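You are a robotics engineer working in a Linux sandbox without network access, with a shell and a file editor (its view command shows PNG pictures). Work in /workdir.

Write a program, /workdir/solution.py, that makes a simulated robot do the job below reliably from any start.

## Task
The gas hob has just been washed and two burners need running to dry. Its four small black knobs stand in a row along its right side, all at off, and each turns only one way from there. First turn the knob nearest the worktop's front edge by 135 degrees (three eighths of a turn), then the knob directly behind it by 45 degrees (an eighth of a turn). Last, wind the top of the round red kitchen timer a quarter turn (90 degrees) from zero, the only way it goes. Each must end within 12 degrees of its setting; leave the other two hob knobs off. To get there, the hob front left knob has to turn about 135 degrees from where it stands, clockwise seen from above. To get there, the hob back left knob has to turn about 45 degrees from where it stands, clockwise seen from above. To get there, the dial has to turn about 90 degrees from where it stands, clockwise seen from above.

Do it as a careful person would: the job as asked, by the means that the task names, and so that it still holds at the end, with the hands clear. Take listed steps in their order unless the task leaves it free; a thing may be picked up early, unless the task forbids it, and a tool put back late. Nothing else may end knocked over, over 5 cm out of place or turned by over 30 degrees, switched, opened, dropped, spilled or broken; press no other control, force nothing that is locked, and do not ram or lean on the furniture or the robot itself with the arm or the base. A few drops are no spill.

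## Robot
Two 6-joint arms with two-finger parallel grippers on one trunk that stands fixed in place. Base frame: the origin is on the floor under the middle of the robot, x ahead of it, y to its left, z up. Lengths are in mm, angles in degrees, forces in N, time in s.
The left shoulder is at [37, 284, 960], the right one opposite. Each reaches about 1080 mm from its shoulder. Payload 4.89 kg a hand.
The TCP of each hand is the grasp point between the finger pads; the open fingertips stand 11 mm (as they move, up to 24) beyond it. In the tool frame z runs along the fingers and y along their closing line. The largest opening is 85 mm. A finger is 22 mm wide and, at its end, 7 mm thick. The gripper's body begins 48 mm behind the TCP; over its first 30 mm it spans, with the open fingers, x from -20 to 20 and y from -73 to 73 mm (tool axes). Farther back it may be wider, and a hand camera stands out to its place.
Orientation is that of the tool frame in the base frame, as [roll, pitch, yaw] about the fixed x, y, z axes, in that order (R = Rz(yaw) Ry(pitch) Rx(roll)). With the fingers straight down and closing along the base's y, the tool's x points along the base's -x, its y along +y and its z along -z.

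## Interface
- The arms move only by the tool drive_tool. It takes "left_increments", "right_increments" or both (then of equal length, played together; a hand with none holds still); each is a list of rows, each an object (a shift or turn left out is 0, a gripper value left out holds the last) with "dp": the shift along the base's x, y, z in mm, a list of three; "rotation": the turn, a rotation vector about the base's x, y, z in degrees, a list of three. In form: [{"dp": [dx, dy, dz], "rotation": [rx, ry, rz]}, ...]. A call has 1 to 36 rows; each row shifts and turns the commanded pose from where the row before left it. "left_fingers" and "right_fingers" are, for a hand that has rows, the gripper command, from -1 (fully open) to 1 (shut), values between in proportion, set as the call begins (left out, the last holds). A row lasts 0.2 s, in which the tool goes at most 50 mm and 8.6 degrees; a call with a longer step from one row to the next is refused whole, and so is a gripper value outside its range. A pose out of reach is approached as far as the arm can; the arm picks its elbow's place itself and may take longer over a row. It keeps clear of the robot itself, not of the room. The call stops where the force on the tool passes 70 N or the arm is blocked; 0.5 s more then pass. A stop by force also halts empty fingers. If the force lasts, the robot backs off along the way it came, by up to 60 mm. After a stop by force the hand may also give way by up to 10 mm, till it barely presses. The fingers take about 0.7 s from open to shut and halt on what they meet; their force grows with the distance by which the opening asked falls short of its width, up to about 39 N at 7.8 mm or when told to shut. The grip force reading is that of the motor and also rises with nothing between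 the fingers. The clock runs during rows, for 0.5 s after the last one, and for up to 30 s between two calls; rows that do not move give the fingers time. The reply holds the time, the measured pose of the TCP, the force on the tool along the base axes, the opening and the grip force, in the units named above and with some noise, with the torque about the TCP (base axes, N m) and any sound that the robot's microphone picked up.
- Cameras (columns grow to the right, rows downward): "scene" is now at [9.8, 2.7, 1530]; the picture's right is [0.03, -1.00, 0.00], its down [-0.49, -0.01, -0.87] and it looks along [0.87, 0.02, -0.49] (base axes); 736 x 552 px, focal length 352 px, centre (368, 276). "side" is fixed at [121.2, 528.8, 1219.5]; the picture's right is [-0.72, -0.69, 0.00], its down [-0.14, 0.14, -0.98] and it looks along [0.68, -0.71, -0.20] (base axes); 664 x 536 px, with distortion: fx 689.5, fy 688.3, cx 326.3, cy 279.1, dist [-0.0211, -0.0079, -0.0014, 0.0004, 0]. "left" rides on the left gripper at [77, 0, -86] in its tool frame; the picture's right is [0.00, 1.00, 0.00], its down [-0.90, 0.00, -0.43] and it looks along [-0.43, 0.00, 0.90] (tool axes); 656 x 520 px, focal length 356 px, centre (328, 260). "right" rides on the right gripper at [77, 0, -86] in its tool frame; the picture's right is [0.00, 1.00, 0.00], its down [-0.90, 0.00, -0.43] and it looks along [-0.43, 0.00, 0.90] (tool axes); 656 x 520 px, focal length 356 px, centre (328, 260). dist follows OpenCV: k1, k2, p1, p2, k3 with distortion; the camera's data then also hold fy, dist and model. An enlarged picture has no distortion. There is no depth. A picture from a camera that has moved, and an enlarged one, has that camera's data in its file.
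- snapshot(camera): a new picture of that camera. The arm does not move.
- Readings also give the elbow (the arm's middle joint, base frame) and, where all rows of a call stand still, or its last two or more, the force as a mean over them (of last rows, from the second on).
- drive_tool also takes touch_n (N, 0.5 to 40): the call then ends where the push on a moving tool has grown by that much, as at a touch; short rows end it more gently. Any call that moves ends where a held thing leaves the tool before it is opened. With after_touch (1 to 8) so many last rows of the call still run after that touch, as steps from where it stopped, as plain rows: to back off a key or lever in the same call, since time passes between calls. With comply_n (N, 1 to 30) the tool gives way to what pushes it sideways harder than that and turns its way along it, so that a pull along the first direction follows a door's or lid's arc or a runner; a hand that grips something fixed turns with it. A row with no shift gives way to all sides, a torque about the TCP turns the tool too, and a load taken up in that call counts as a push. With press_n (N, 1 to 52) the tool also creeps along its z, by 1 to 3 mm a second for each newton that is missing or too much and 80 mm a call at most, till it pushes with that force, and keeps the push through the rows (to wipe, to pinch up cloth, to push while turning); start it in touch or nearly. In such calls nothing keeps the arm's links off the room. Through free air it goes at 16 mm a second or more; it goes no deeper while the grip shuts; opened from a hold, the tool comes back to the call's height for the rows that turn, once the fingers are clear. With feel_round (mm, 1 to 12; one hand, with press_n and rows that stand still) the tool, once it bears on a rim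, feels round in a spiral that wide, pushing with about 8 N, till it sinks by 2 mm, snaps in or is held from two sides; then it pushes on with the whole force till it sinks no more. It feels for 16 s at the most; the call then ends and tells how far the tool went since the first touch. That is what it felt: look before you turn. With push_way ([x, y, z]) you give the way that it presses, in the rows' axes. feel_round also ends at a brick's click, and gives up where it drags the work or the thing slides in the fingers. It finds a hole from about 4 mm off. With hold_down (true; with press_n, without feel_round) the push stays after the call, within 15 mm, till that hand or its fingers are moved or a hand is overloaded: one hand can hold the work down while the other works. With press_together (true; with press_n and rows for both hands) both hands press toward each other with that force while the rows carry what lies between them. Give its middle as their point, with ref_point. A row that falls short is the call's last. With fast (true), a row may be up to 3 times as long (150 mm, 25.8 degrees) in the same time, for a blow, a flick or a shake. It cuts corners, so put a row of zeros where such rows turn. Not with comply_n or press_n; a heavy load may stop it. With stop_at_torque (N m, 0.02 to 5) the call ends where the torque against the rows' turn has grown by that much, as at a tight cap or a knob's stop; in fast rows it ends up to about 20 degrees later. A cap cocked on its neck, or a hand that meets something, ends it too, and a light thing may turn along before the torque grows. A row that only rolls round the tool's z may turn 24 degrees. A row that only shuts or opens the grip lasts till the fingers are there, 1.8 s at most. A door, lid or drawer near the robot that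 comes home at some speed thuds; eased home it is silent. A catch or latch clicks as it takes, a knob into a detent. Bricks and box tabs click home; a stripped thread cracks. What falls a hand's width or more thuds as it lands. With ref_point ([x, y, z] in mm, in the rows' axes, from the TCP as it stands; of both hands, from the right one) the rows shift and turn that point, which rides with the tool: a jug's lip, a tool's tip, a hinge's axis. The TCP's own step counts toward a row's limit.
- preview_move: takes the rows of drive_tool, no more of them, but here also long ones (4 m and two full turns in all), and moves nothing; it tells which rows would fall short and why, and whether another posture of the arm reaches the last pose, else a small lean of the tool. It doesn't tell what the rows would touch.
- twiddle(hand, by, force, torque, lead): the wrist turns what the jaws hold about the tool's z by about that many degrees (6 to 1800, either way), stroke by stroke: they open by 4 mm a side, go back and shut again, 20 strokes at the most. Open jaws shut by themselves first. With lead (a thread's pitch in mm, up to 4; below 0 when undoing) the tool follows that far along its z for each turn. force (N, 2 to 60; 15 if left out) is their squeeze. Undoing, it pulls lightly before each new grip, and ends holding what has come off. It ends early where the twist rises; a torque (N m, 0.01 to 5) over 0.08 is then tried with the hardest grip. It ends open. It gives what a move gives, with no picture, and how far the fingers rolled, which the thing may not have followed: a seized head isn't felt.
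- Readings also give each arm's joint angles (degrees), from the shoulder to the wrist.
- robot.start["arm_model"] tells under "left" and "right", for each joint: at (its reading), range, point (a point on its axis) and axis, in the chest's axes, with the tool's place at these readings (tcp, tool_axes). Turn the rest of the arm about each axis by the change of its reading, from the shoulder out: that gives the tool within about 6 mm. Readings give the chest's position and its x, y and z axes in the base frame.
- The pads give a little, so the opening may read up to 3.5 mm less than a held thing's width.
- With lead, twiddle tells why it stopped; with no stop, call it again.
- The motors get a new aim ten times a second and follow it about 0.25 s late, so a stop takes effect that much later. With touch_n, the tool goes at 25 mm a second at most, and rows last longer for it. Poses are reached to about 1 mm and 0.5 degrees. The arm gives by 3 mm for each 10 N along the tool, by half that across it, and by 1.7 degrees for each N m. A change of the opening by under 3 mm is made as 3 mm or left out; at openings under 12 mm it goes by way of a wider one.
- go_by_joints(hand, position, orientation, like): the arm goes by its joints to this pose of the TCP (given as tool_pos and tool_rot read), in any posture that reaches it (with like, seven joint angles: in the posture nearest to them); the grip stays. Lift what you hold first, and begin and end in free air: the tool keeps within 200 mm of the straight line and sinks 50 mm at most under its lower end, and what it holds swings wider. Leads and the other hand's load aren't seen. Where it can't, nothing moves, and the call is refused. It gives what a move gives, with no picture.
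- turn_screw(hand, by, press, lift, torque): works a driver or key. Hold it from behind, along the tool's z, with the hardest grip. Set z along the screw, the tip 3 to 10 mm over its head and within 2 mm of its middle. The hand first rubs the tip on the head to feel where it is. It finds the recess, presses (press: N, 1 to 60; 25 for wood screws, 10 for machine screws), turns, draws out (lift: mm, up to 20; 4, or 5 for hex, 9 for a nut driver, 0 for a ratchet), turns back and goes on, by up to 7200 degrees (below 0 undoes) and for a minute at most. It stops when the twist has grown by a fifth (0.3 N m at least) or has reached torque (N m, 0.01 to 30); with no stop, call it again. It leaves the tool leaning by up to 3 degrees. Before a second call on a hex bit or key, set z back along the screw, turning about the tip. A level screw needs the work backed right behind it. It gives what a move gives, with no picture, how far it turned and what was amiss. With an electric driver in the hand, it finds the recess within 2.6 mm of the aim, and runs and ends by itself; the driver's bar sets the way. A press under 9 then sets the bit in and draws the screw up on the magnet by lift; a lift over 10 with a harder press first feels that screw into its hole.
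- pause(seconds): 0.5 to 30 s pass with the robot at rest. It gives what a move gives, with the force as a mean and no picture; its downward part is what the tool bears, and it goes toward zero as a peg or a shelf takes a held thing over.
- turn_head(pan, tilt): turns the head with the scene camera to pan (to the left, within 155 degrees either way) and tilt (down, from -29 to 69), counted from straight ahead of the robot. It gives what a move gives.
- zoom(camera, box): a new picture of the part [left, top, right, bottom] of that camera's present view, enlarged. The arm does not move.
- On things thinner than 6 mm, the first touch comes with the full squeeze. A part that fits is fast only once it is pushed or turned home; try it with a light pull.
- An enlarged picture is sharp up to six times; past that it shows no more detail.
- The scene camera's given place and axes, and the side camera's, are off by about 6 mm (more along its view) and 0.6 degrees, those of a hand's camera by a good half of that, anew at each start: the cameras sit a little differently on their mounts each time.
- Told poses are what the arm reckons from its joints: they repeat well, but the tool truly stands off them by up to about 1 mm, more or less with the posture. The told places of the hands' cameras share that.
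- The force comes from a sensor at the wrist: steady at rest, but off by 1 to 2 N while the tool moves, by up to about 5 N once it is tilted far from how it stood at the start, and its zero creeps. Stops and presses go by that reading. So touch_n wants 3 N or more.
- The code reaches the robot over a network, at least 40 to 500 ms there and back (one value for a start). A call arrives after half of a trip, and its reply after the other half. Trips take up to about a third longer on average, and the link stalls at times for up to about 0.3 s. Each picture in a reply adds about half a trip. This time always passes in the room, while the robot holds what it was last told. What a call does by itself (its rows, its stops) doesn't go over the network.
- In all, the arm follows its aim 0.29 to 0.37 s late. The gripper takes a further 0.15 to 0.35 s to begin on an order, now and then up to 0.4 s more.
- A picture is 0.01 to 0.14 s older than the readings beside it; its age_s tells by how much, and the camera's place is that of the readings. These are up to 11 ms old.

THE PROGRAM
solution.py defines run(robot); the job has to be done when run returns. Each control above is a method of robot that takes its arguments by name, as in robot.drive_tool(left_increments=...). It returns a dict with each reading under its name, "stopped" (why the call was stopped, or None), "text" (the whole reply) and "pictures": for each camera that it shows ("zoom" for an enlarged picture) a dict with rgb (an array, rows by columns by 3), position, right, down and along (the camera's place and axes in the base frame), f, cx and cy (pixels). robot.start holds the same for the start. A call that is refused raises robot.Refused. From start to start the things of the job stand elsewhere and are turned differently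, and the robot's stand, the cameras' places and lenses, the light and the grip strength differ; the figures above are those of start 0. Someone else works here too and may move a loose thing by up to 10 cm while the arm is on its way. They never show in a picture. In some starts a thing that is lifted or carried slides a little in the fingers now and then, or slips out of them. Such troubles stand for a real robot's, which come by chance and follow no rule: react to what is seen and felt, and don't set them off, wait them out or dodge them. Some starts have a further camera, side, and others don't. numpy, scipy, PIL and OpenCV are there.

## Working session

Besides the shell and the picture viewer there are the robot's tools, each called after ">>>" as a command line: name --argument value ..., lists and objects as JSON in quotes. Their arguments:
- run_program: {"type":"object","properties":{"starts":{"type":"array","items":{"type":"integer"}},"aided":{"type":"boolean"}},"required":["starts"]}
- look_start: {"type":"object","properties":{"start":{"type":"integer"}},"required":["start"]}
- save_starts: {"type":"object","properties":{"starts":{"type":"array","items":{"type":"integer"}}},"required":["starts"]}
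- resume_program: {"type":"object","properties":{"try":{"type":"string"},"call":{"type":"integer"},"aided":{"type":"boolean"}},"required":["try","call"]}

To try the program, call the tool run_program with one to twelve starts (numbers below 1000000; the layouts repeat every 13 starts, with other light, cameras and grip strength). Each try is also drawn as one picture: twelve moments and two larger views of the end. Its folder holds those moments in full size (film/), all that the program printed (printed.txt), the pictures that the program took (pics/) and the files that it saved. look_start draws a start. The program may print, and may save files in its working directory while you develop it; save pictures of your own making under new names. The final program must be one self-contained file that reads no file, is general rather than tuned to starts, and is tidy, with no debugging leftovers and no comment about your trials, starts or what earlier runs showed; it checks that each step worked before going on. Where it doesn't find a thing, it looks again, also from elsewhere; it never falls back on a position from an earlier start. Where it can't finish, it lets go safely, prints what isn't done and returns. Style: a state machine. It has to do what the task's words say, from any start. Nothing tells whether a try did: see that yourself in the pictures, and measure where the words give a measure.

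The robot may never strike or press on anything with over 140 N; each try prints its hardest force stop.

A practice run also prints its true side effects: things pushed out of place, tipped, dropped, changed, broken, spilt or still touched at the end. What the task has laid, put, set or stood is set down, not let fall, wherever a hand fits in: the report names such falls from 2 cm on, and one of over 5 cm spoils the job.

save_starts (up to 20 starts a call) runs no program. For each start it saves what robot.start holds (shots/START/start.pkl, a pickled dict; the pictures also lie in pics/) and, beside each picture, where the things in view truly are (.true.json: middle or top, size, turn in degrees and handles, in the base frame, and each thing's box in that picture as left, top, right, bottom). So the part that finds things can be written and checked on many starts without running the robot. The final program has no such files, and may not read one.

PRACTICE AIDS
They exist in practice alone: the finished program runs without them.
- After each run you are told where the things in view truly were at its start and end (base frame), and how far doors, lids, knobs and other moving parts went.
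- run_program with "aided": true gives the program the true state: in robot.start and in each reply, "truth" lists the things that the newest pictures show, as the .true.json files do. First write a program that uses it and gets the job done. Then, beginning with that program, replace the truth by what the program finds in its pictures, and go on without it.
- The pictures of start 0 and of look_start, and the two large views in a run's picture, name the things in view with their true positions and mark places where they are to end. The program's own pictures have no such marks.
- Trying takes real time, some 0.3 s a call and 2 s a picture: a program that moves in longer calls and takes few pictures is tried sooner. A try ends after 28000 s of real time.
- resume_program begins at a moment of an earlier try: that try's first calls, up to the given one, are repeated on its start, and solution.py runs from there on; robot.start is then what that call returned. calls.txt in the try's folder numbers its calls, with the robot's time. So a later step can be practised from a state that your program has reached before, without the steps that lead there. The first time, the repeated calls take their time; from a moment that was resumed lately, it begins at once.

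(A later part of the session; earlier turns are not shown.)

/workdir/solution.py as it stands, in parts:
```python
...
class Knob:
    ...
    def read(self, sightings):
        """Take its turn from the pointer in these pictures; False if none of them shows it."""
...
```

>>> run_program --starts '[52354,2014]'

```text
start 52354: the program ran to its end; ended at 171 s after 100 calls; force stops 0; side effects: none; picture: runs/018_start52354/film.png
truly, at the start (base frame, mm): hob front left knob middle [750.0, 65.0, 930.0], turned to 0.0 degrees (shut 0.0, open 160.0); hob back left knob middle [870.0, 65.0, 930.0], turned to 0.0 degrees (shut 0.0, open 160.0); dial middle [980.0, -272.0, 958.0], turned to 0.0 degrees (shut 0.0, open 355.0); oven temperature dial middle [639.0, 140.0, 810.0], turned to 0.0 degrees (shut 0.0, open 260.0)
truly, at the end (base frame, mm): hob front left knob middle [750.0, 65.0, 930.0], turned to 134.3 degrees (shut 0.0, open 160.0); hob back left knob middle [870.0, 65.0, 930.0], turned to 44.9 degrees (shut 0.0, open 160.0); dial middle [980.0, -272.0, 958.0], turned to 89.6 degrees (shut 0.0, open 355.0); oven mode dial middle [639.0, 480.0, 810.0], turned to 0.0 degrees (shut 0.0, open 270.0); yellow spoon rest middle [720.0, 661.0, 918.0], turned 8.0 degrees
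truly, parts that move: hob front left knob turns from 0 (shut) to 160 (open) degrees: 0 at the start, 0 to 134.3 on the way, 134.3 at the end; hob back left knob turns from 0 (shut) to 160 (open) degrees: 0 at the start, 0 to 44.9 on the way, 44.9 at the end; dial turns from 0 (shut) to 355 (open) degrees: 0 at the start, 0 to 91.3 on the way, 89.6 at the end; oven temperature dial turns from 0 (shut) to 260 (open) degrees: 0 at the start, 0 to 0 on the way, 0 at the end; oven mode dial turns from 0 (shut) to 270 (open) degrees: 0 at the start, 0 to 0 on the way, 0 at the end; hob back right knob turns from 0 (shut) to 160 (open) degrees: 0 at the start, 0 to 0 on the way, 0 at the end; hob front right knob turns from 0 (shut) to 160 (open) degrees: 0 at the start, 0 to 0 on the way, 0 at the end; top cutlery unit drawer slides from 0 (shut) to 445 (open) mm: 0 at the start, 0 to 0 on the way, 0 at the end
The front knob stands at 134.4 degrees.
The second knob stands at 44.6 degrees.
The timer stands at 0.0 degrees.
The timer stands at 45.0 degrees.
The timer stands at 91.0 degrees.
Both knobs and the timer are set.

start 2014: the program ran to its end; ended at 118 s after 73 calls; force stops 0; side effects: none; picture: runs/018_start2014/film.png
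truly, at the start (base frame, mm): hob front left knob middle [750.0, 115.0, 930.0], turned to 0.0 degrees (shut 0.0, open 160.0); hob back left knob middle [870.0, 115.0, 930.0], turned to 0.0 degrees (shut 0.0, open 160.0); dial middle [871.0, -235.0, 958.0], turned to 0.0 degrees (shut 0.0, open 355.0); kitchen timer middle [871.0, -235.0, 927.0], turned -93.0 degrees; oven temperature dial middle [639.0, 190.0, 810.0], turned to 0.0 degrees (shut 0.0, open 260.0); oven mode dial middle [639.0, 530.0, 810.0], turned to 0.0 degrees (shut 0.0, open 270.0); block of washing-up soap middle [980.0, -340.0, 929.0], turned 84.0 degrees; soap dish middle [980.0, -340.0, 917.0], turned 84.0 degrees; top cutlery unit drawer middle [843.0, -190.0, 756.0], slid to 0.0 (shut 0.0, open 445.0); hob back right knob middle [990.0, 115.0, 930.0], turned to 0.0 degrees (shut 0.0, open 160.0)
truly, at the end (base frame, mm): hob front left knob middle [750.0, 115.0, 930.0], turned to 134.8 degrees (shut 0.0, open 160.0); hob back left knob middle [870.0, 115.0, 930.0], turned to 44.8 degrees (shut 0.0, open 160.0); dial middle [871.0, -235.0, 958.0], turned to 90.8 degrees (shut 0.0, open 355.0); oven mode dial middle [639.0, 530.0, 810.0], turned to 0.0 degrees (shut 0.0, open 270.0); blue spatula middle [713.0, 777.0, 1052.0], turned -117.0 degrees
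truly, parts that move: hob front left knob turns from 0 (shut) to 160 (open) degrees: 0 at the start, 0 to 134.8 on the way, 134.8 at the end; hob back left knob turns from 0 (shut) to 160 (open) degrees: 0 at the start, 0 to 44.8 on the way, 44.8 at the end; dial turns from 0 (shut) to 355 (open) degrees: 0 at the start, 0 to 92.2 on the way, 90.8 at the end; oven temperature dial turns from 0 (shut) to 260 (open) degrees: 0 at the start, 0 to 0 on the way, 0 at the end; oven mode dial turns from 0 (shut) to 270 (open) degrees: 0 at the start, 0 to 0 on the way, 0 at the end; top cutlery unit drawer slides from 0 (shut) to 445 (open) mm: 0 at the start, 0 to 0 on the way, 0 at the end; hob back right knob turns from 0 (shut) to 160 (open) degrees: 0 at the start, 0 to 0 on the way, 0 at the end; hob front right knob turns from 0 (shut) to 160 (open) degrees: 0 at the start, 0 to 0 on the way, 0 at the end
The front knob stands at 135.0 degrees.
The second knob stands at 44.6 degrees.
The timer stands at 0.0 degrees.
The timer stands at 91.0 degrees.
Both knobs and the timer are set.
```

>>> run_program --starts '[2002,2003,2004,2005,2006,2007,2008,2009,2010,2011,2012,2013]'

```text
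start 2002: the program ran to its end; ended at 109 s after 75 calls; force stops 0; side effects: none; picture: runs/019_start2002/film.png
truly, at the start (base frame, mm): hob front left knob middle [750.0, 165.0, 930.0], turned to 0.0 degrees (shut 0.0, open 160.0); hob back left knob middle [870.0, 165.0, 930.0], turned to 0.0 degrees (shut 0.0, open 160.0); dial middle [667.0, -161.0, 958.0], turned to 0.0 degrees (shut 0.0, open 355.0); kitchen timer middle [667.0, -161.0, 927.0], turned 128.0 degrees; oven temperature dial middle [639.0, 240.0, 810.0], turned to 0.0 degrees (shut 0.0, open 260.0)
truly, at the end (base frame, mm): hob front left knob middle [750.0, 165.0, 930.0], turned to 135.2 degrees (shut 0.0, open 160.0); hob back left knob middle [870.0, 165.0, 930.0], turned to 45.5 degrees (shut 0.0, open 160.0); dial middle [667.0, -161.0, 958.0], turned to 90.0 degrees (shut 0.0, open 355.0); kitchen timer middle [667.0, -161.0, 927.0], turned 128.0 degrees; oven mode dial middle [639.0, 580.0, 810.0], turned to 0.0 degrees (shut 0.0, open 270.0); oven temperature dial middle [639.0, 240.0, 810.0], turned to 0.0 degrees (shut 0.0, open 260.0)
truly, parts that move: hob front left knob turns from 0 (shut) to 160 (open) degrees: 0 at the start, 0 to 135.2 on the way, 135.2 at the end; hob back left knob turns from 0 (shut) to 160 (open) degrees: 0 at the start, 0 to 45.5 on the way, 45.5 at the end; dial turns from 0 (shut) to 355 (open) degrees: 0 at the start, 0 to 91.5 on the way, 90 at the end; oven temperature dial turns from 0 (shut) to 260 (open) degrees: 0 at the start, 0 to 0 on the way, 0 at the end; oven mode dial turns from 0 (shut) to 270 (open) degrees: 0 at the start, 0 to 0 on the way, 0 at the end; hob back right knob turns from 0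 (shut) to 160 (open) degrees: 0 at the start, 0 to 0 on the way, 0 at the end; hob front right knob turns from 0 (shut) to 160 (open) degrees: 0 at the start, 0 to 0 on the way, 0 at the end; top cutlery unit drawer slides from 0 (shut) to 445 (open) mm: 0 at the start, 0 to 0 on the way, 0 at the end
The front knob stands at 135.1 degrees.
The second knob stands at 44.9 degrees.
The timer stands at 0.0 degrees.
The timer stands at 91.5 degrees.
Both knobs and the timer are set.

start 2003: the program ran to its end; ended at 141 s after 75 calls; force stops 0; side effects: none; picture: runs/019_start2003/film.png
truly, at the start (base frame, mm): hob front left knob middle [800.0, 65.0, 930.0], turned to 0.0 degrees (shut 0.0, open 160.0); hob back left knob middle [920.0, 65.0, 930.0], turned to 0.0 degrees (shut 0.0, open 160.0); dial middle [839.0, -191.0, 958.0], turned to 0.0 degrees (shut 0.0, open 355.0); oven temperature dial middle [689.0, 140.0, 810.0], turned to 0.0 degrees (shut 0.0, open 260.0); kitchen timer middle [839.0, -191.0, 927.0], turned 82.0 degrees; oven mode dial middle [689.0, 480.0, 810.0], turned to 0.0 degrees (shut 0.0, open 270.0)
truly, at the end (base frame, mm): hob front left knob middle [800.0, 65.0, 930.0], turned to 134.9 degrees (shut 0.0, open 160.0); hob back left knob middle [920.0, 65.0, 930.0], turned to 45.2 degrees (shut 0.0, open 160.0); dial middle [839.0, -191.0, 958.0], turned to 89.5 degrees (shut 0.0, open 355.0); blue spatula middle [763.0, 727.0, 1052.0], turned -117.0 degrees; oven mode dial middle [689.0, 480.0, 810.0], turned to 0.0 degrees (shut 0.0, open 270.0); jam spoon middle [720.0, 780.0, 1064.0], turned -173.0 degrees
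truly, parts that move: hob front left knob turns from 0 (shut) to 160 (open) degrees: 0 at the start, 0 to 134.9 on the way, 134.9 at the end; hob back left knob turns from 0 (shut) to 160 (open) degrees: 0 at the start, 0 to 45.2 on the way, 45.2 at the end; dial turns from 0 (shut) to 355 (open) degrees: 0 at the start, 0 to 91.5 on the way, 89.5 at the end; oven temperature dial turns from 0 (shut) to 260 (open) degrees: 0 at the start, 0 to 0 on the way, 0 at the end; oven mode dial turns from 0 (shut) to 270 (open) degrees: 0 at the start, 0 to 0 on the way, 0 at the end; hob back right knob turns from 0 (shut) to 160 (open) degrees: 0 at the start, 0 to 0 on the way, 0 at the end; hob front right knob turns from 0 (shut) to 160 (open) degrees: 0 at the start, 0 to 0 on the way, 0 at the end; top cutlery unit drawer slides from 0 (shut) to 445 (open) mm: 0 at the start, 0 to 0 on the way, 0 at the end
The front knob stands at 135.0 degrees.
The second knob stands at 45.5 degrees.
The timer stands at 0.0 degrees.
The timer stands at 91.0 degrees.
Both knobs and the timer are set.

start 2004: the program ran to its end; ended at 104 s after 73 calls; force stops 0; side effects: none; picture: runs/019_start2004/film.png
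truly, at the start (base frame, mm): hob front left knob middle [800.0, 65.0, 930.0], turned to 0.0 degrees (shut 0.0, open 160.0); hob back left knob middle [920.0, 65.0, 930.0], turned to 0.0 degrees (shut 0.0, open 160.0); dial middle [711.0, -44.0, 958.0], turned to 0.0 degrees (shut 0.0, open 355.0); kitchen timer middle [711.0, -44.0, 927.0], turned -74.0 degrees; oven temperature dial middle [689.0, 140.0, 810.0], turned to 0.0 degrees (shut 0.0, open 260.0); oven mode dial middle [689.0, 480.0, 810.0], turned to 0.0 degrees (shut 0.0, open 270.0)
truly, at the end (base frame, mm): hob front left knob middle [800.0, 65.0, 930.0], turned to 134.4 degrees (shut 0.0, open 160.0); hob back left knob middle [920.0, 65.0, 930.0], turned to 44.8 degrees (shut 0.0, open 160.0); dial middle [711.0, -44.0, 958.0], turned to 91.0 degrees (shut 0.0, open 355.0); blue spatula middle [763.0, 727.0, 1052.0], turned -117.0 degrees; oven mode dial middle [689.0, 480.0, 810.0], turned to 0.0 degrees (shut 0.0, open 270.0); jam spoon middle [720.0, 780.0, 1064.0], turned -173.0 degrees
truly, parts that move: hob front left knob turns from 0 (shut) to 160 (open) degrees: 0 at the start, 0 to 134.4 on the way, 134.4 at the end; hob back left knob turns from 0 (shut) to 160 (open) degrees: 0 at the start, 0 to 44.8 on the way, 44.8 at the end; dial turns from 0 (shut) to 355 (open) degrees: 0 at the start, 0 to 92.2 on the way, 91 at the end; oven temperature dial turns from 0 (shut) to 260 (open) degrees: 0 at the start, 0 to 0 on the way, 0 at the end; oven mode dial turns from 0 (shut) to 270 (open) degrees: 0 at the start, 0 to 0 on the way, 0 at the end; hob back right knob turns from 0 (shut) to 160 (open) degrees: 0 at the start, 0 to 0 on the way, 0 at the end; hob front right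 knob turns from 0 (shut) to 160 (open) degrees: 0 at the start, 0 to 0 on the way, 0 at the end; top cutlery unit drawer slides from 0 (shut) to 445 (open) mm: 0 at the start, 0 to 0 on the way, 0 at the end
The front knob stands at 134.6 degrees.
The second knob stands at 44.9 degrees.
The timer stands at 0.0 degrees.
The timer stands at 92.0 degrees.
Both knobs and the timer are set.

start 2005: the program ran to its end; ended at 147 s after 103 calls; force stops 0; side effects: none; picture: runs/019_start2005/film.png
truly, at the start (base frame, mm): hob front left knob middle [750.0, 65.0, 930.0], turned to 0.0 degrees (shut 0.0, open 160.0); hob back left knob middle [870.0, 65.0, 930.0], turned to 0.0 degrees (shut 0.0, open 160.0); dial middle [980.0, -272.0, 958.0], turned to 0.0 degrees (shut 0.0, open 355.0); oven temperature dial middle [639.0, 140.0, 810.0], turned to 0.0 degrees (shut 0.0, open 260.0); oven mode dial middle [639.0, 480.0, 810.0], turned to 0.0 degrees (shut 0.0, open 270.0)
truly, at the end (base frame, mm): hob front left knob middle [750.0, 65.0, 930.0], turned to 134.4 degrees (shut 0.0, open 160.0); hob back left knob middle [870.0, 65.0, 930.0], turned to 44.9 degrees (shut 0.0, open 160.0); dial middle [980.0, -272.0, 958.0], turned to 89.5 degrees (shut 0.0, open 355.0); blue spatula middle [713.0, 727.0, 1052.0], turned -117.0 degrees; oven mode dial middle [639.0, 480.0, 810.0], turned to 0.0 degrees (shut 0.0, open 270.0); jam spoon middle [670.0, 780.0, 1064.0], turned -173.0 degrees; yellow spoon rest middle [720.0, 661.0, 918.0], turned 8.0 degrees
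truly, parts that move: hob front left knob turns from 0 (shut) to 160 (open) degrees: 0 at the start, 0 to 134.4 on the way, 134.4 at the end; hob back left knob turns from 0 (shut) to 160 (open) degrees: 0 at the start, 0 to 44.9 on the way, 44.9 at the end; dial turns from 0 (shut) to 355 (open) degrees: 0 at the start, 0 to 91 on the way, 89.5 at the end; oven temperature dial turns from 0 (shut) to 260 (open) degrees: 0 at the start, 0 to 0 on the way, 0 at the end; oven mode dial turns from 0 (shut) to 270 (open) degrees: 0 at the start, 0 to 0 on the way, 0 at the end; hob back right knob turns from 0 (shut) to 160 (open) degrees: 0 at the start, 0 to 0 on the way, 0 at the end; hob front right knob turns from 0 (shut) to 160 (open) degrees: 0 at the start, 0 to 0 on the way, 0 at the end; top cutlery unit drawer slides from 0 (shut) to 445 (open) mm: 0 at the start, 0 to 0 on the way, 0 at the end
The front knob stands at 134.4 degrees.
The second knob stands at 44.7 degrees.
The timer stands at 0.0 degrees.
The timer stands at 45.0 degrees.
The timer stands at 90.5 degrees.
Both knobs and the timer are set.

start 2006: the program ran to its end; ended at 126 s after 75 calls; force stops 0; side effects: none; picture: runs/019_start2006/film.png
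truly, at the start (base frame, mm): hob front left knob middle [750.0, 115.0, 930.0], turned to 0.0 degrees (shut 0.0, open 160.0); hob back left knob middle [870.0, 115.0, 930.0], turned to 0.0 degrees (shut 0.0, open 160.0); dial middle [746.0, -80.0, 958.0], turned to 0.0 degrees (shut 0.0, open 355.0); kitchen timer middle [746.0, -80.0, 927.0], turned -28.0 degrees; oven temperature dial middle [639.0, 190.0, 810.0], turned to 0.0 degrees (shut 0.0, open 260.0); top cutlery unit drawer middle [843.0, -190.0, 756.0], slid to 0.0 (shut 0.0, open 445.0); oven mode dial middle [639.0, 530.0, 810.0], turned to 0.0 degrees (shut 0.0, open 270.0); block of washing-up soap middle [980.0, -340.0, 929.0], turned 84.0 degrees; soap dish middle [980.0, -340.0, 917.0], turned 84.0 degrees
truly, at the end (base frame, mm): hob front left knob middle [750.0, 115.0, 930.0], turned to 134.4 degrees (shut 0.0, open 160.0); hob back left knob middle [870.0, 115.0, 930.0], turned to 45.2 degrees (shut 0.0, open 160.0); dial middle [747.0, -80.0, 958.0], turned to 89.6 degrees (shut 0.0, open 355.0); oven mode dial middle [639.0, 530.0, 810.0], turned to 0.0 degrees (shut 0.0, open 270.0); blue spatula middle [713.0, 777.0, 1052.0], turned -117.0 degrees
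truly, parts that move: hob front left knob turns from 0 (shut) to 160 (open) degrees: 0 at the start, 0 to 134.4 on the way, 134.4 at the end; hob back left knob turns from 0 (shut) to 160 (open) degrees: 0 at the start, 0 to 45.2 on the way, 45.2 at the end; dial turns from 0 (shut) to 355 (open) degrees: 0 at the start, 0 to 91.1 on the way, 89.6 at the end; oven temperature dial turns from 0 (shut) to 260 (open) degrees: 0 at the start, 0 to 0 on the way, 0 at the end; top cutlery unit drawer slides from 0 (shut) to 445 (open) mm: 0 at the start, 0 to 0 on the way, 0 at the end; oven mode dial turns from 0 (shut) to 270 (open) degrees: 0 at the start, 0 to 0 on the way, 0 at the end; hob back right knob turns from 0 (shut) to 160 (open) degrees: 0 at the start, 0 to 0 on the way, 0 at the end; hob front right knob turns from 0 (shut) to 160 (open) degrees: 0 at the start, 0 to 0 on the way, 0 at the end
The front knob stands at 134.7 degrees.
The second knob stands at 45.6 degrees.
The timer stands at 0.0 degrees.
The timer stands at 91.0 degrees.
Both knobs and the timer are set.

start 2007: the program ran to its end; ended at 129 s after 75 calls; force stops 0; side effects: none; picture: runs/019_start2007/film.png
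truly, at the start (base frame, mm): hob front left knob middle [750.0, 165.0, 930.0], turned to 0.0 degrees (shut 0.0, open 160.0); hob back left knob middle [870.0, 165.0, 930.0], turned to 0.0 degrees (shut 0.0, open 160.0); dial middle [900.0, -173.0, 958.0], turned to 0.0 degrees (shut 0.0, open 355.0); kitchen timer middle [900.0, -173.0, 927.0], turned 73.0 degrees; oven temperature dial middle [639.0, 240.0, 810.0], turned to 0.0 degrees (shut 0.0, open 260.0); block of washing-up soap middle [980.0, -290.0, 929.0], turned 84.0 degrees; soap dish middle [980.0, -290.0, 917.0], turned 84.0 degrees; top cutlery unit drawer middle [843.0, -140.0, 756.0], slid to 0.0 (shut 0.0, open 445.0)
truly, at the end (base frame, mm): hob front left knob middle [750.0, 165.0, 930.0], turned to 134.8 degrees (shut 0.0, open 160.0); hob back left knob middle [870.0, 165.0, 930.0], turned to 45.1 degrees (shut 0.0, open 160.0); dial middle [900.0, -173.0, 958.0], turned to 89.7 degrees (shut 0.0, open 355.0); oven mode dial middle [639.0, 580.0, 810.0], turned to 0.0 degrees (shut 0.0, open 270.0); oven temperature dial middle [639.0, 240.0, 810.0], turned to 0.0 degrees (shut 0.0, open 260.0)
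truly, parts that move: hob front left knob turns from 0 (shut) to 160 (open) degrees: 0 at the start, 0 to 134.8 on the way, 134.8 at the end; hob back left knob turns from 0 (shut) to 160 (open) degrees: 0 at the start, 0 to 45.1 on the way, 45.1 at the end; dial turns from 0 (shut) to 355 (open) degrees: 0 at the start, 0 to 91.6 on the way, 89.7 at the end; oven temperature dial turns from 0 (shut) to 260 (open) degrees: 0 at the start, 0 to 0 on the way, 0 at the end; top cutlery unit drawer slides from 0 (shut) to 445 (open) mm: 0 at the start, 0 to 0 on the way, 0 at the end; oven mode dial turns from 0 (shut) to 270 (open) degrees: 0 at the start, 0 to 0 on the way, 0 at the end; hob back right knob turns from 0 (shut) to 160 (open) degrees: 0 at the start, 0 to 0 on the way, 0 at the end; hob front right knob turns from 0 (shut) to 160 (open) degrees: 0 at the start, 0 to 0 on the way, 0 at the end
The front knob stands at 134.8 degrees.
The second knob stands at 44.5 degrees.
The timer stands at 0.0 degrees.
The timer stands at 91.5 degrees.
Both knobs and the timer are set.

start 2008: the program ran to its end; ended at 109 s after 74 calls; force stops 0; side effects: none; picture: runs/019_start2008/film.png
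truly, at the start (base frame, mm): hob front left knob middle [750.0, 115.0, 930.0], turned to 0.0 degrees (shut 0.0, open 160.0); hob back left knob middle [870.0, 115.0, 930.0], turned to 0.0 degrees (shut 0.0, open 160.0); dial middle [652.0, -38.0, 958.0], turned to 0.0 degrees (shut 0.0, open 355.0); kitchen timer middle [652.0, -38.0, 927.0], turned 85.0 degrees; oven temperature dial middle [639.0, 190.0, 810.0], turned to 0.0 degrees (shut 0.0, open 260.0)
truly, at the end (base frame, mm): hob front left knob middle [750.0, 115.0, 930.0], turned to 134.6 degrees (shut 0.0, open 160.0); hob back left knob middle [870.0, 115.0, 930.0], turned to 45.3 degrees (shut 0.0, open 160.0); dial middle [652.0, -38.0, 958.0], turned to 90.0 degrees (shut 0.0, open 355.0); oven mode dial middle [639.0, 530.0, 810.0], turned to 0.0 degrees (shut 0.0, open 270.0); blue spatula middle [713.0, 777.0, 1052.0], turned -117.0 degrees
truly, parts that move: hob front left knob turns from 0 (shut) to 160 (open) degrees: 0 at the start, 0 to 134.6 on the way, 134.6 at the end; hob back left knob turns from 0 (shut) to 160 (open) degrees: 0 at the start, 0 to 45.3 on the way, 45.3 at the end; dial turns from 0 (shut) to 355 (open) degrees: 0 at the start, 0 to 91.7 on the way, 90 at the end; oven temperature dial turns from 0 (shut) to 260 (open) degrees: 0 at the start, 0 to 0 on the way, 0 at the end; oven mode dial turns from 0 (shut) to 270 (open) degrees: 0 at the start, 0 to 0 on the way, 0 at the end; hob back right knob turns from 0 (shut) to 160 (open) degrees: 0 at the start, 0 to 0 on the way, 0 at the end; hob front right knob turns from 0 (shut) to 160 (open) degrees: 0 at the start, 0 to 0 on the way, 0 at the end; top cutlery unit drawer slides from 0 (shut) to 445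 (open) mm: 0 at the start, 0 to 0 on the way, 0 at the end
The front knob stands at 135.0 degrees.
The second knob stands at 45.3 degrees.
The timer stands at 0.0 degrees.
The timer stands at 91.0 degrees.
Both knobs and the timer are set.

start 2009: the program ran to its end; ended at 124 s after 73 calls; force stops 0; side effects: none; picture: runs/019_start2009/film.png
truly, at the start (base frame, mm): hob front left knob middle [750.0, 115.0, 930.0], turned to 0.0 degrees (shut 0.0, open 160.0); hob back left knob middle [870.0, 115.0, 930.0], turned to 0.0 degrees (shut 0.0, open 160.0); dial middle [782.0, -66.0, 958.0], turned to 0.0 degrees (shut 0.0, open 355.0); oven temperature dial middle [639.0, 190.0, 810.0], turned to 0.0 degrees (shut 0.0, open 260.0); kitchen timer middle [782.0, -66.0, 927.0], turned 51.0 degrees; oven mode dial middle [639.0, 530.0, 810.0], turned to 0.0 degrees (shut 0.0, open 270.0)
truly, at the end (base frame, mm): hob front left knob middle [750.0, 115.0, 930.0], turned to 134.4 degrees (shut 0.0, open 160.0); hob back left knob middle [870.0, 115.0, 930.0], turned to 45.2 degrees (shut 0.0, open 160.0); dial middle [782.0, -66.0, 958.0], turned to 90.1 degrees (shut 0.0, open 355.0); oven mode dial middle [639.0, 530.0, 810.0], turned to 0.0 degrees (shut 0.0, open 270.0); blue spatula middle [713.0, 777.0, 1052.0], turned -117.0 degrees
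truly, parts that move: hob front left knob turns from 0 (shut) to 160 (open) degrees: 0 at the start, 0 to 134.4 on the way, 134.4 at the end; hob back left knob turns from 0 (shut) to 160 (open) degrees: 0 at the start, 0 to 45.3 on the way, 45.2 at the end; dial turns from 0 (shut) to 355 (open) degrees: 0 at the start, 0 to 91.8 on the way, 90.1 at the end; oven temperature dial turns from 0 (shut) to 260 (open) degrees: 0 at the start, 0 to 0 on the way, 0 at the end; oven mode dial turns from 0 (shut) to 270 (open) degrees: 0 at the start, 0 to 0 on the way, 0 at the end; hob back right knob turns from 0 (shut) to 160 (open) degrees: 0 at the start, 0 to 0 on the way, 0 at the end; hob front right knob turns from 0 (shut) to 160 (open) degrees: 0 at the start, 0 to 0 on the way, 0 at the end; top cutlery unit drawer slides from 0 (shut) to 445 (open) mm: 0 at the start, 0 to 0 on the way, 0 at the end
The front knob stands at 134.2 degrees.
The second knob stands at 45.1 degrees.
The timer stands at 0.0 degrees.
The timer stands at 91.5 degrees.
Both knobs and the timer are set.

start 2010: the program ran to its end; ended at 99 s after 73 calls; force stops 0; side effects: none; picture: runs/019_start2010/film.png
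truly, at the start (base frame, mm): hob front left knob middle [800.0, 65.0, 930.0], turned to 0.0 degrees (shut 0.0, open 160.0); hob back left knob middle [920.0, 65.0, 930.0], turned to 0.0 degrees (shut 0.0, open 160.0); dial middle [755.0, -197.0, 958.0], turned to 0.0 degrees (shut 0.0, open 355.0); kitchen timer middle [755.0, -197.0, 927.0], turned 119.0 degrees; oven temperature dial middle [689.0, 140.0, 810.0], turned to 0.0 degrees (shut 0.0, open 260.0)
truly, at the end (base frame, mm): hob front left knob middle [800.0, 65.0, 930.0], turned to 134.8 degrees (shut 0.0, open 160.0); hob back left knob middle [920.0, 65.0, 930.0], turned to 45.0 degrees (shut 0.0, open 160.0); dial middle [755.0, -197.0, 958.0], turned to 90.3 degrees (shut 0.0, open 355.0); blue spatula middle [763.0, 727.0, 1052.0], turned -117.0 degrees; oven mode dial middle [689.0, 480.0, 810.0], turned to 0.0 degrees (shut 0.0, open 270.0); jam spoon middle [720.0, 780.0, 1064.0], turned -173.0 degrees; kitchen timer middle [755.0, -197.0, 927.0], turned 119.0 degrees
truly, parts that move: hob front left knob turns from 0 (shut) to 160 (open) degrees: 0 at the start, 0 to 134.8 on the way, 134.8 at the end; hob back left knob turns from 0 (shut) to 160 (open) degrees: 0 at the start, 0 to 45 on the way, 45 at the end; dial turns from 0 (shut) to 355 (open) degrees: 0 at the start, 0 to 91.8 on the way, 90.3 at the end; oven temperature dial turns from 0 (shut) to 260 (open) degrees: 0 at the start, 0 to 0 on the way, 0 at the end; oven mode dial turns from 0 (shut) to 270 (open) degrees: 0 at the start, 0 to 0 on the way, 0 at the end; hob back right knob turns from 0 (shut) to 160 (open) degrees: 0 at the start, 0 to 0 on the way, 0 at the end; hob front right knob turns from 0 (shut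) to 160 (open) degrees: 0 at the start, 0 to 0 on the way, 0 at the end; top cutlery unit drawer slides from 0 (shut) to 445 (open) mm: 0 at the start, 0 to 0 on the way, 0 at the end
The front knob stands at 134.9 degrees.
The second knob stands at 45.2 degrees.
The timer stands at 0.0 degrees.
The timer stands at 91.5 degrees.
Both knobs and the timer are set.

start 2011: the program ran to its end; ended at 109 s after 76 calls; force stops 0; side effects: none; picture: runs/019_start2011/film.png
truly, at the start (base frame, mm): hob front left knob middle [800.0, 165.0, 930.0], turned to 0.0 degrees (shut 0.0, open 160.0); hob back left knob middle [920.0, 165.0, 930.0], turned to 0.0 degrees (shut 0.0, open 160.0); dial middle [791.0, 33.0, 958.0], turned to 0.0 degrees (shut 0.0, open 355.0); kitchen timer middle [791.0, 33.0, 927.0], turned 3.0 degrees; oven temperature dial middle [689.0, 240.0, 810.0], turned to 0.0 degrees (shut 0.0, open 260.0); oven mode dial middle [689.0, 580.0, 810.0], turned to 0.0 degrees (shut 0.0, open 270.0)
truly, at the end (base frame, mm): hob front left knob middle [800.0, 165.0, 930.0], turned to 135.2 degrees (shut 0.0, open 160.0); hob back left knob middle [920.0, 165.0, 930.0], turned to 44.9 degrees (shut 0.0, open 160.0); dial middle [791.0, 33.0, 958.0], turned to 89.1 degrees (shut 0.0, open 355.0)
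truly, parts that move: hob front left knob turns from 0 (shut) to 160 (open) degrees: 0 at the start, 0 to 135.2 on the way, 135.2 at the end; hob back left knob turns from 0 (shut) to 160 (open) degrees: 0 at the start, 0 to 44.9 on the way, 44.9 at the end; dial turns from 0 (shut) to 355 (open) degrees: 0 at the start, 0 to 90.9 on the way, 89.1 at the end; oven temperature dial turns from 0 (shut) to 260 (open) degrees: 0 at the start, 0 to 0 on the way, 0 at the end; oven mode dial turns from 0 (shut) to 270 (open) degrees: 0 at the start, 0 to 0 on the way, 0 at the end; hob back right knob turns from 0 (shut) to 160 (open) degrees: 0 at the start, 0 to 0 on the way, 0 at the end; hob front right knob turns from 0 (shut) to 160 (open) degrees: 0 at the start, 0 to 0 on the way, 0 at the end; top cutlery unit drawer slides from 0 (shut) to 445 (open) mm: 0 at the start, 0 to 0 on the way, 0 at the end
The front knob stands at 134.6 degrees.
The second knob stands at 44.8 degrees.
The timer stands at 0.0 degrees.
The timer stands at 90.5 degrees.
Both knobs and the timer are set.

start 2012: the program ran to its end; ended at 147 s after 93 calls; force stops 0; side effects: none; picture: runs/019_start2012/film.png
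truly, at the start (base frame, mm): hob front left knob middle [750.0, 165.0, 930.0], turned to 0.0 degrees (shut 0.0, open 160.0); hob back left knob middle [870.0, 165.0, 930.0], turned to 0.0 degrees (shut 0.0, open 160.0); dial middle [952.0, 77.0, 958.0], turned to 0.0 degrees (shut 0.0, open 355.0); oven temperature dial middle [639.0, 240.0, 810.0], turned to 0.0 degrees (shut 0.0, open 260.0)
truly, at the end (base frame, mm): hob front left knob middle [750.0, 165.0, 930.0], turned to 134.8 degrees (shut 0.0, open 160.0); hob back left knob middle [870.0, 165.0, 930.0], turned to 44.9 degrees (shut 0.0, open 160.0); dial middle [952.0, 77.0, 958.0], turned to 89.6 degrees (shut 0.0, open 355.0); oven mode dial middle [639.0, 580.0, 810.0], turned to 0.0 degrees (shut 0.0, open 270.0); oven temperature dial middle [639.0, 240.0, 810.0], turned to 0.0 degrees (shut 0.0, open 260.0)
truly, parts that move: hob front left knob turns from 0 (shut) to 160 (open) degrees: 0 at the start, 0 to 134.8 on the way, 134.8 at the end; hob back left knob turns from 0 (shut) to 160 (open) degrees: 0 at the start, 0 to 44.9 on the way, 44.9 at the end; dial turns from 0 (shut) to 355 (open) degrees: 0 at the start, 0 to 90.7 on the way, 89.6 at the end; oven temperature dial turns from 0 (shut) to 260 (open) degrees: 0 at the start, 0 to 0 on the way, 0 at the end; oven mode dial turns from 0 (shut) to 270 (open) degrees: 0 at the start, 0 to 0 on the way, 0 at the end; hob back right knob turns from 0 (shut) to 160 (open) degrees: 0 at the start, 0 to 0 on the way, 0 at the end; hob front right knob turns from 0 (shut) to 160 (open) degrees: 0 at the start, 0 to 0 on the way, 0 at the end; top cutlery unit drawer slides from 0 (shut) to 445 (open) mm: 0 at the start, 0 to 0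 on the way, 0 at the end
The front knob stands at 135.6 degrees.
The second knob stands at 44.6 degrees.
The timer stands at 0.0 degrees.
The timer stands at 45.0 degrees.
The timer stands at 90.0 degrees.
Both knobs and the timer are set.

start 2013: the program ran to its end; ended at 107 s after 76 calls; force stops 0; side effects: none; picture: runs/019_start2013/film.png
truly, at the start (base frame, mm): hob front left knob middle [800.0, 165.0, 930.0], turned to 0.0 degrees (shut 0.0, open 160.0); hob back left knob middle [920.0, 165.0, 930.0], turned to 0.0 degrees (shut 0.0, open 160.0); dial middle [779.0, -112.0, 958.0], turned to 0.0 degrees (shut 0.0, open 355.0); kitchen timer middle [779.0, -112.0, 927.0], turned -147.0 degrees; oven temperature dial middle [689.0, 240.0, 810.0], turned to 0.0 degrees (shut 0.0, open 260.0)
truly, at the end (base frame, mm): hob front left knob middle [800.0, 165.0, 930.0], turned to 135.7 degrees (shut 0.0, open 160.0); hob back left knob middle [920.0, 165.0, 930.0], turned to 45.2 degrees (shut 0.0, open 160.0); dial middle [779.0, -112.0, 958.0], turned to 89.9 degrees (shut 0.0, open 355.0)
truly, parts that move: hob front left knob turns from 0 (shut) to 160 (open) degrees: 0 at the start, 0 to 135.7 on the way, 135.7 at the end; hob back left knob turns from 0 (shut) to 160 (open) degrees: 0 at the start, 0 to 45.2 on the way, 45.2 at the end; dial turns from 0 (shut) to 355 (open) degrees: 0 at the start, 0 to 91.1 on the way, 89.9 at the end; oven temperature dial turns from 0 (shut) to 260 (open) degrees: 0 at the start, 0 to 0 on the way, 0 at the end; hob back right knob turns from 0 (shut) to 160 (open) degrees: 0 at the start, 0 to 0 on the way, 0 at the end; hob front right knob turns from 0 (shut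) to 160 (open) degrees: 0 at the start, 0 to 0 on the way, 0 at the end; top cutlery unit drawer slides from 0 (shut) to 445 (open) mm: 0 at the start, 0 to 0 on the way, 0 at the end; second cutlery unit drawer slides from 0 (shut) to 445 (open) mm: 0 at the start, 0 to 0 on the way, 0 at the end
The front knob stands at 136.2 degrees.
The second knob stands at 44.9 degrees.
The timer stands at 0.0 degrees.
The timer stands at 90.5 degrees.
Both knobs and the timer are set.
```

```bash
cd /workdir && md5sum solution.py final_v2.py && wc -l solution.py && python3 -c "import ast;ast.parse(open('solution.py').read());print('ok')" && ls runs | tail -20 && grep -nE "open\(|truth|pickle|imwrite|\.save" solution.py
```

```text
14cbcffd0bfbf45e2f1fd09b24028984  solution.py
14cbcffd0bfbf45e2f1fd09b24028984  final_v2.py
888 solution.py
ok
017_start52354
017_start612345
017_start700020
017_start77776
017_start888890
017_start999998
018_start2014
018_start52354
019_start2002
019_start2003
019_start2004
019_start2005
019_start2006
019_start2007
019_start2008
019_start2009
019_start2010
019_start2011
019_start2012
019_start2013
```

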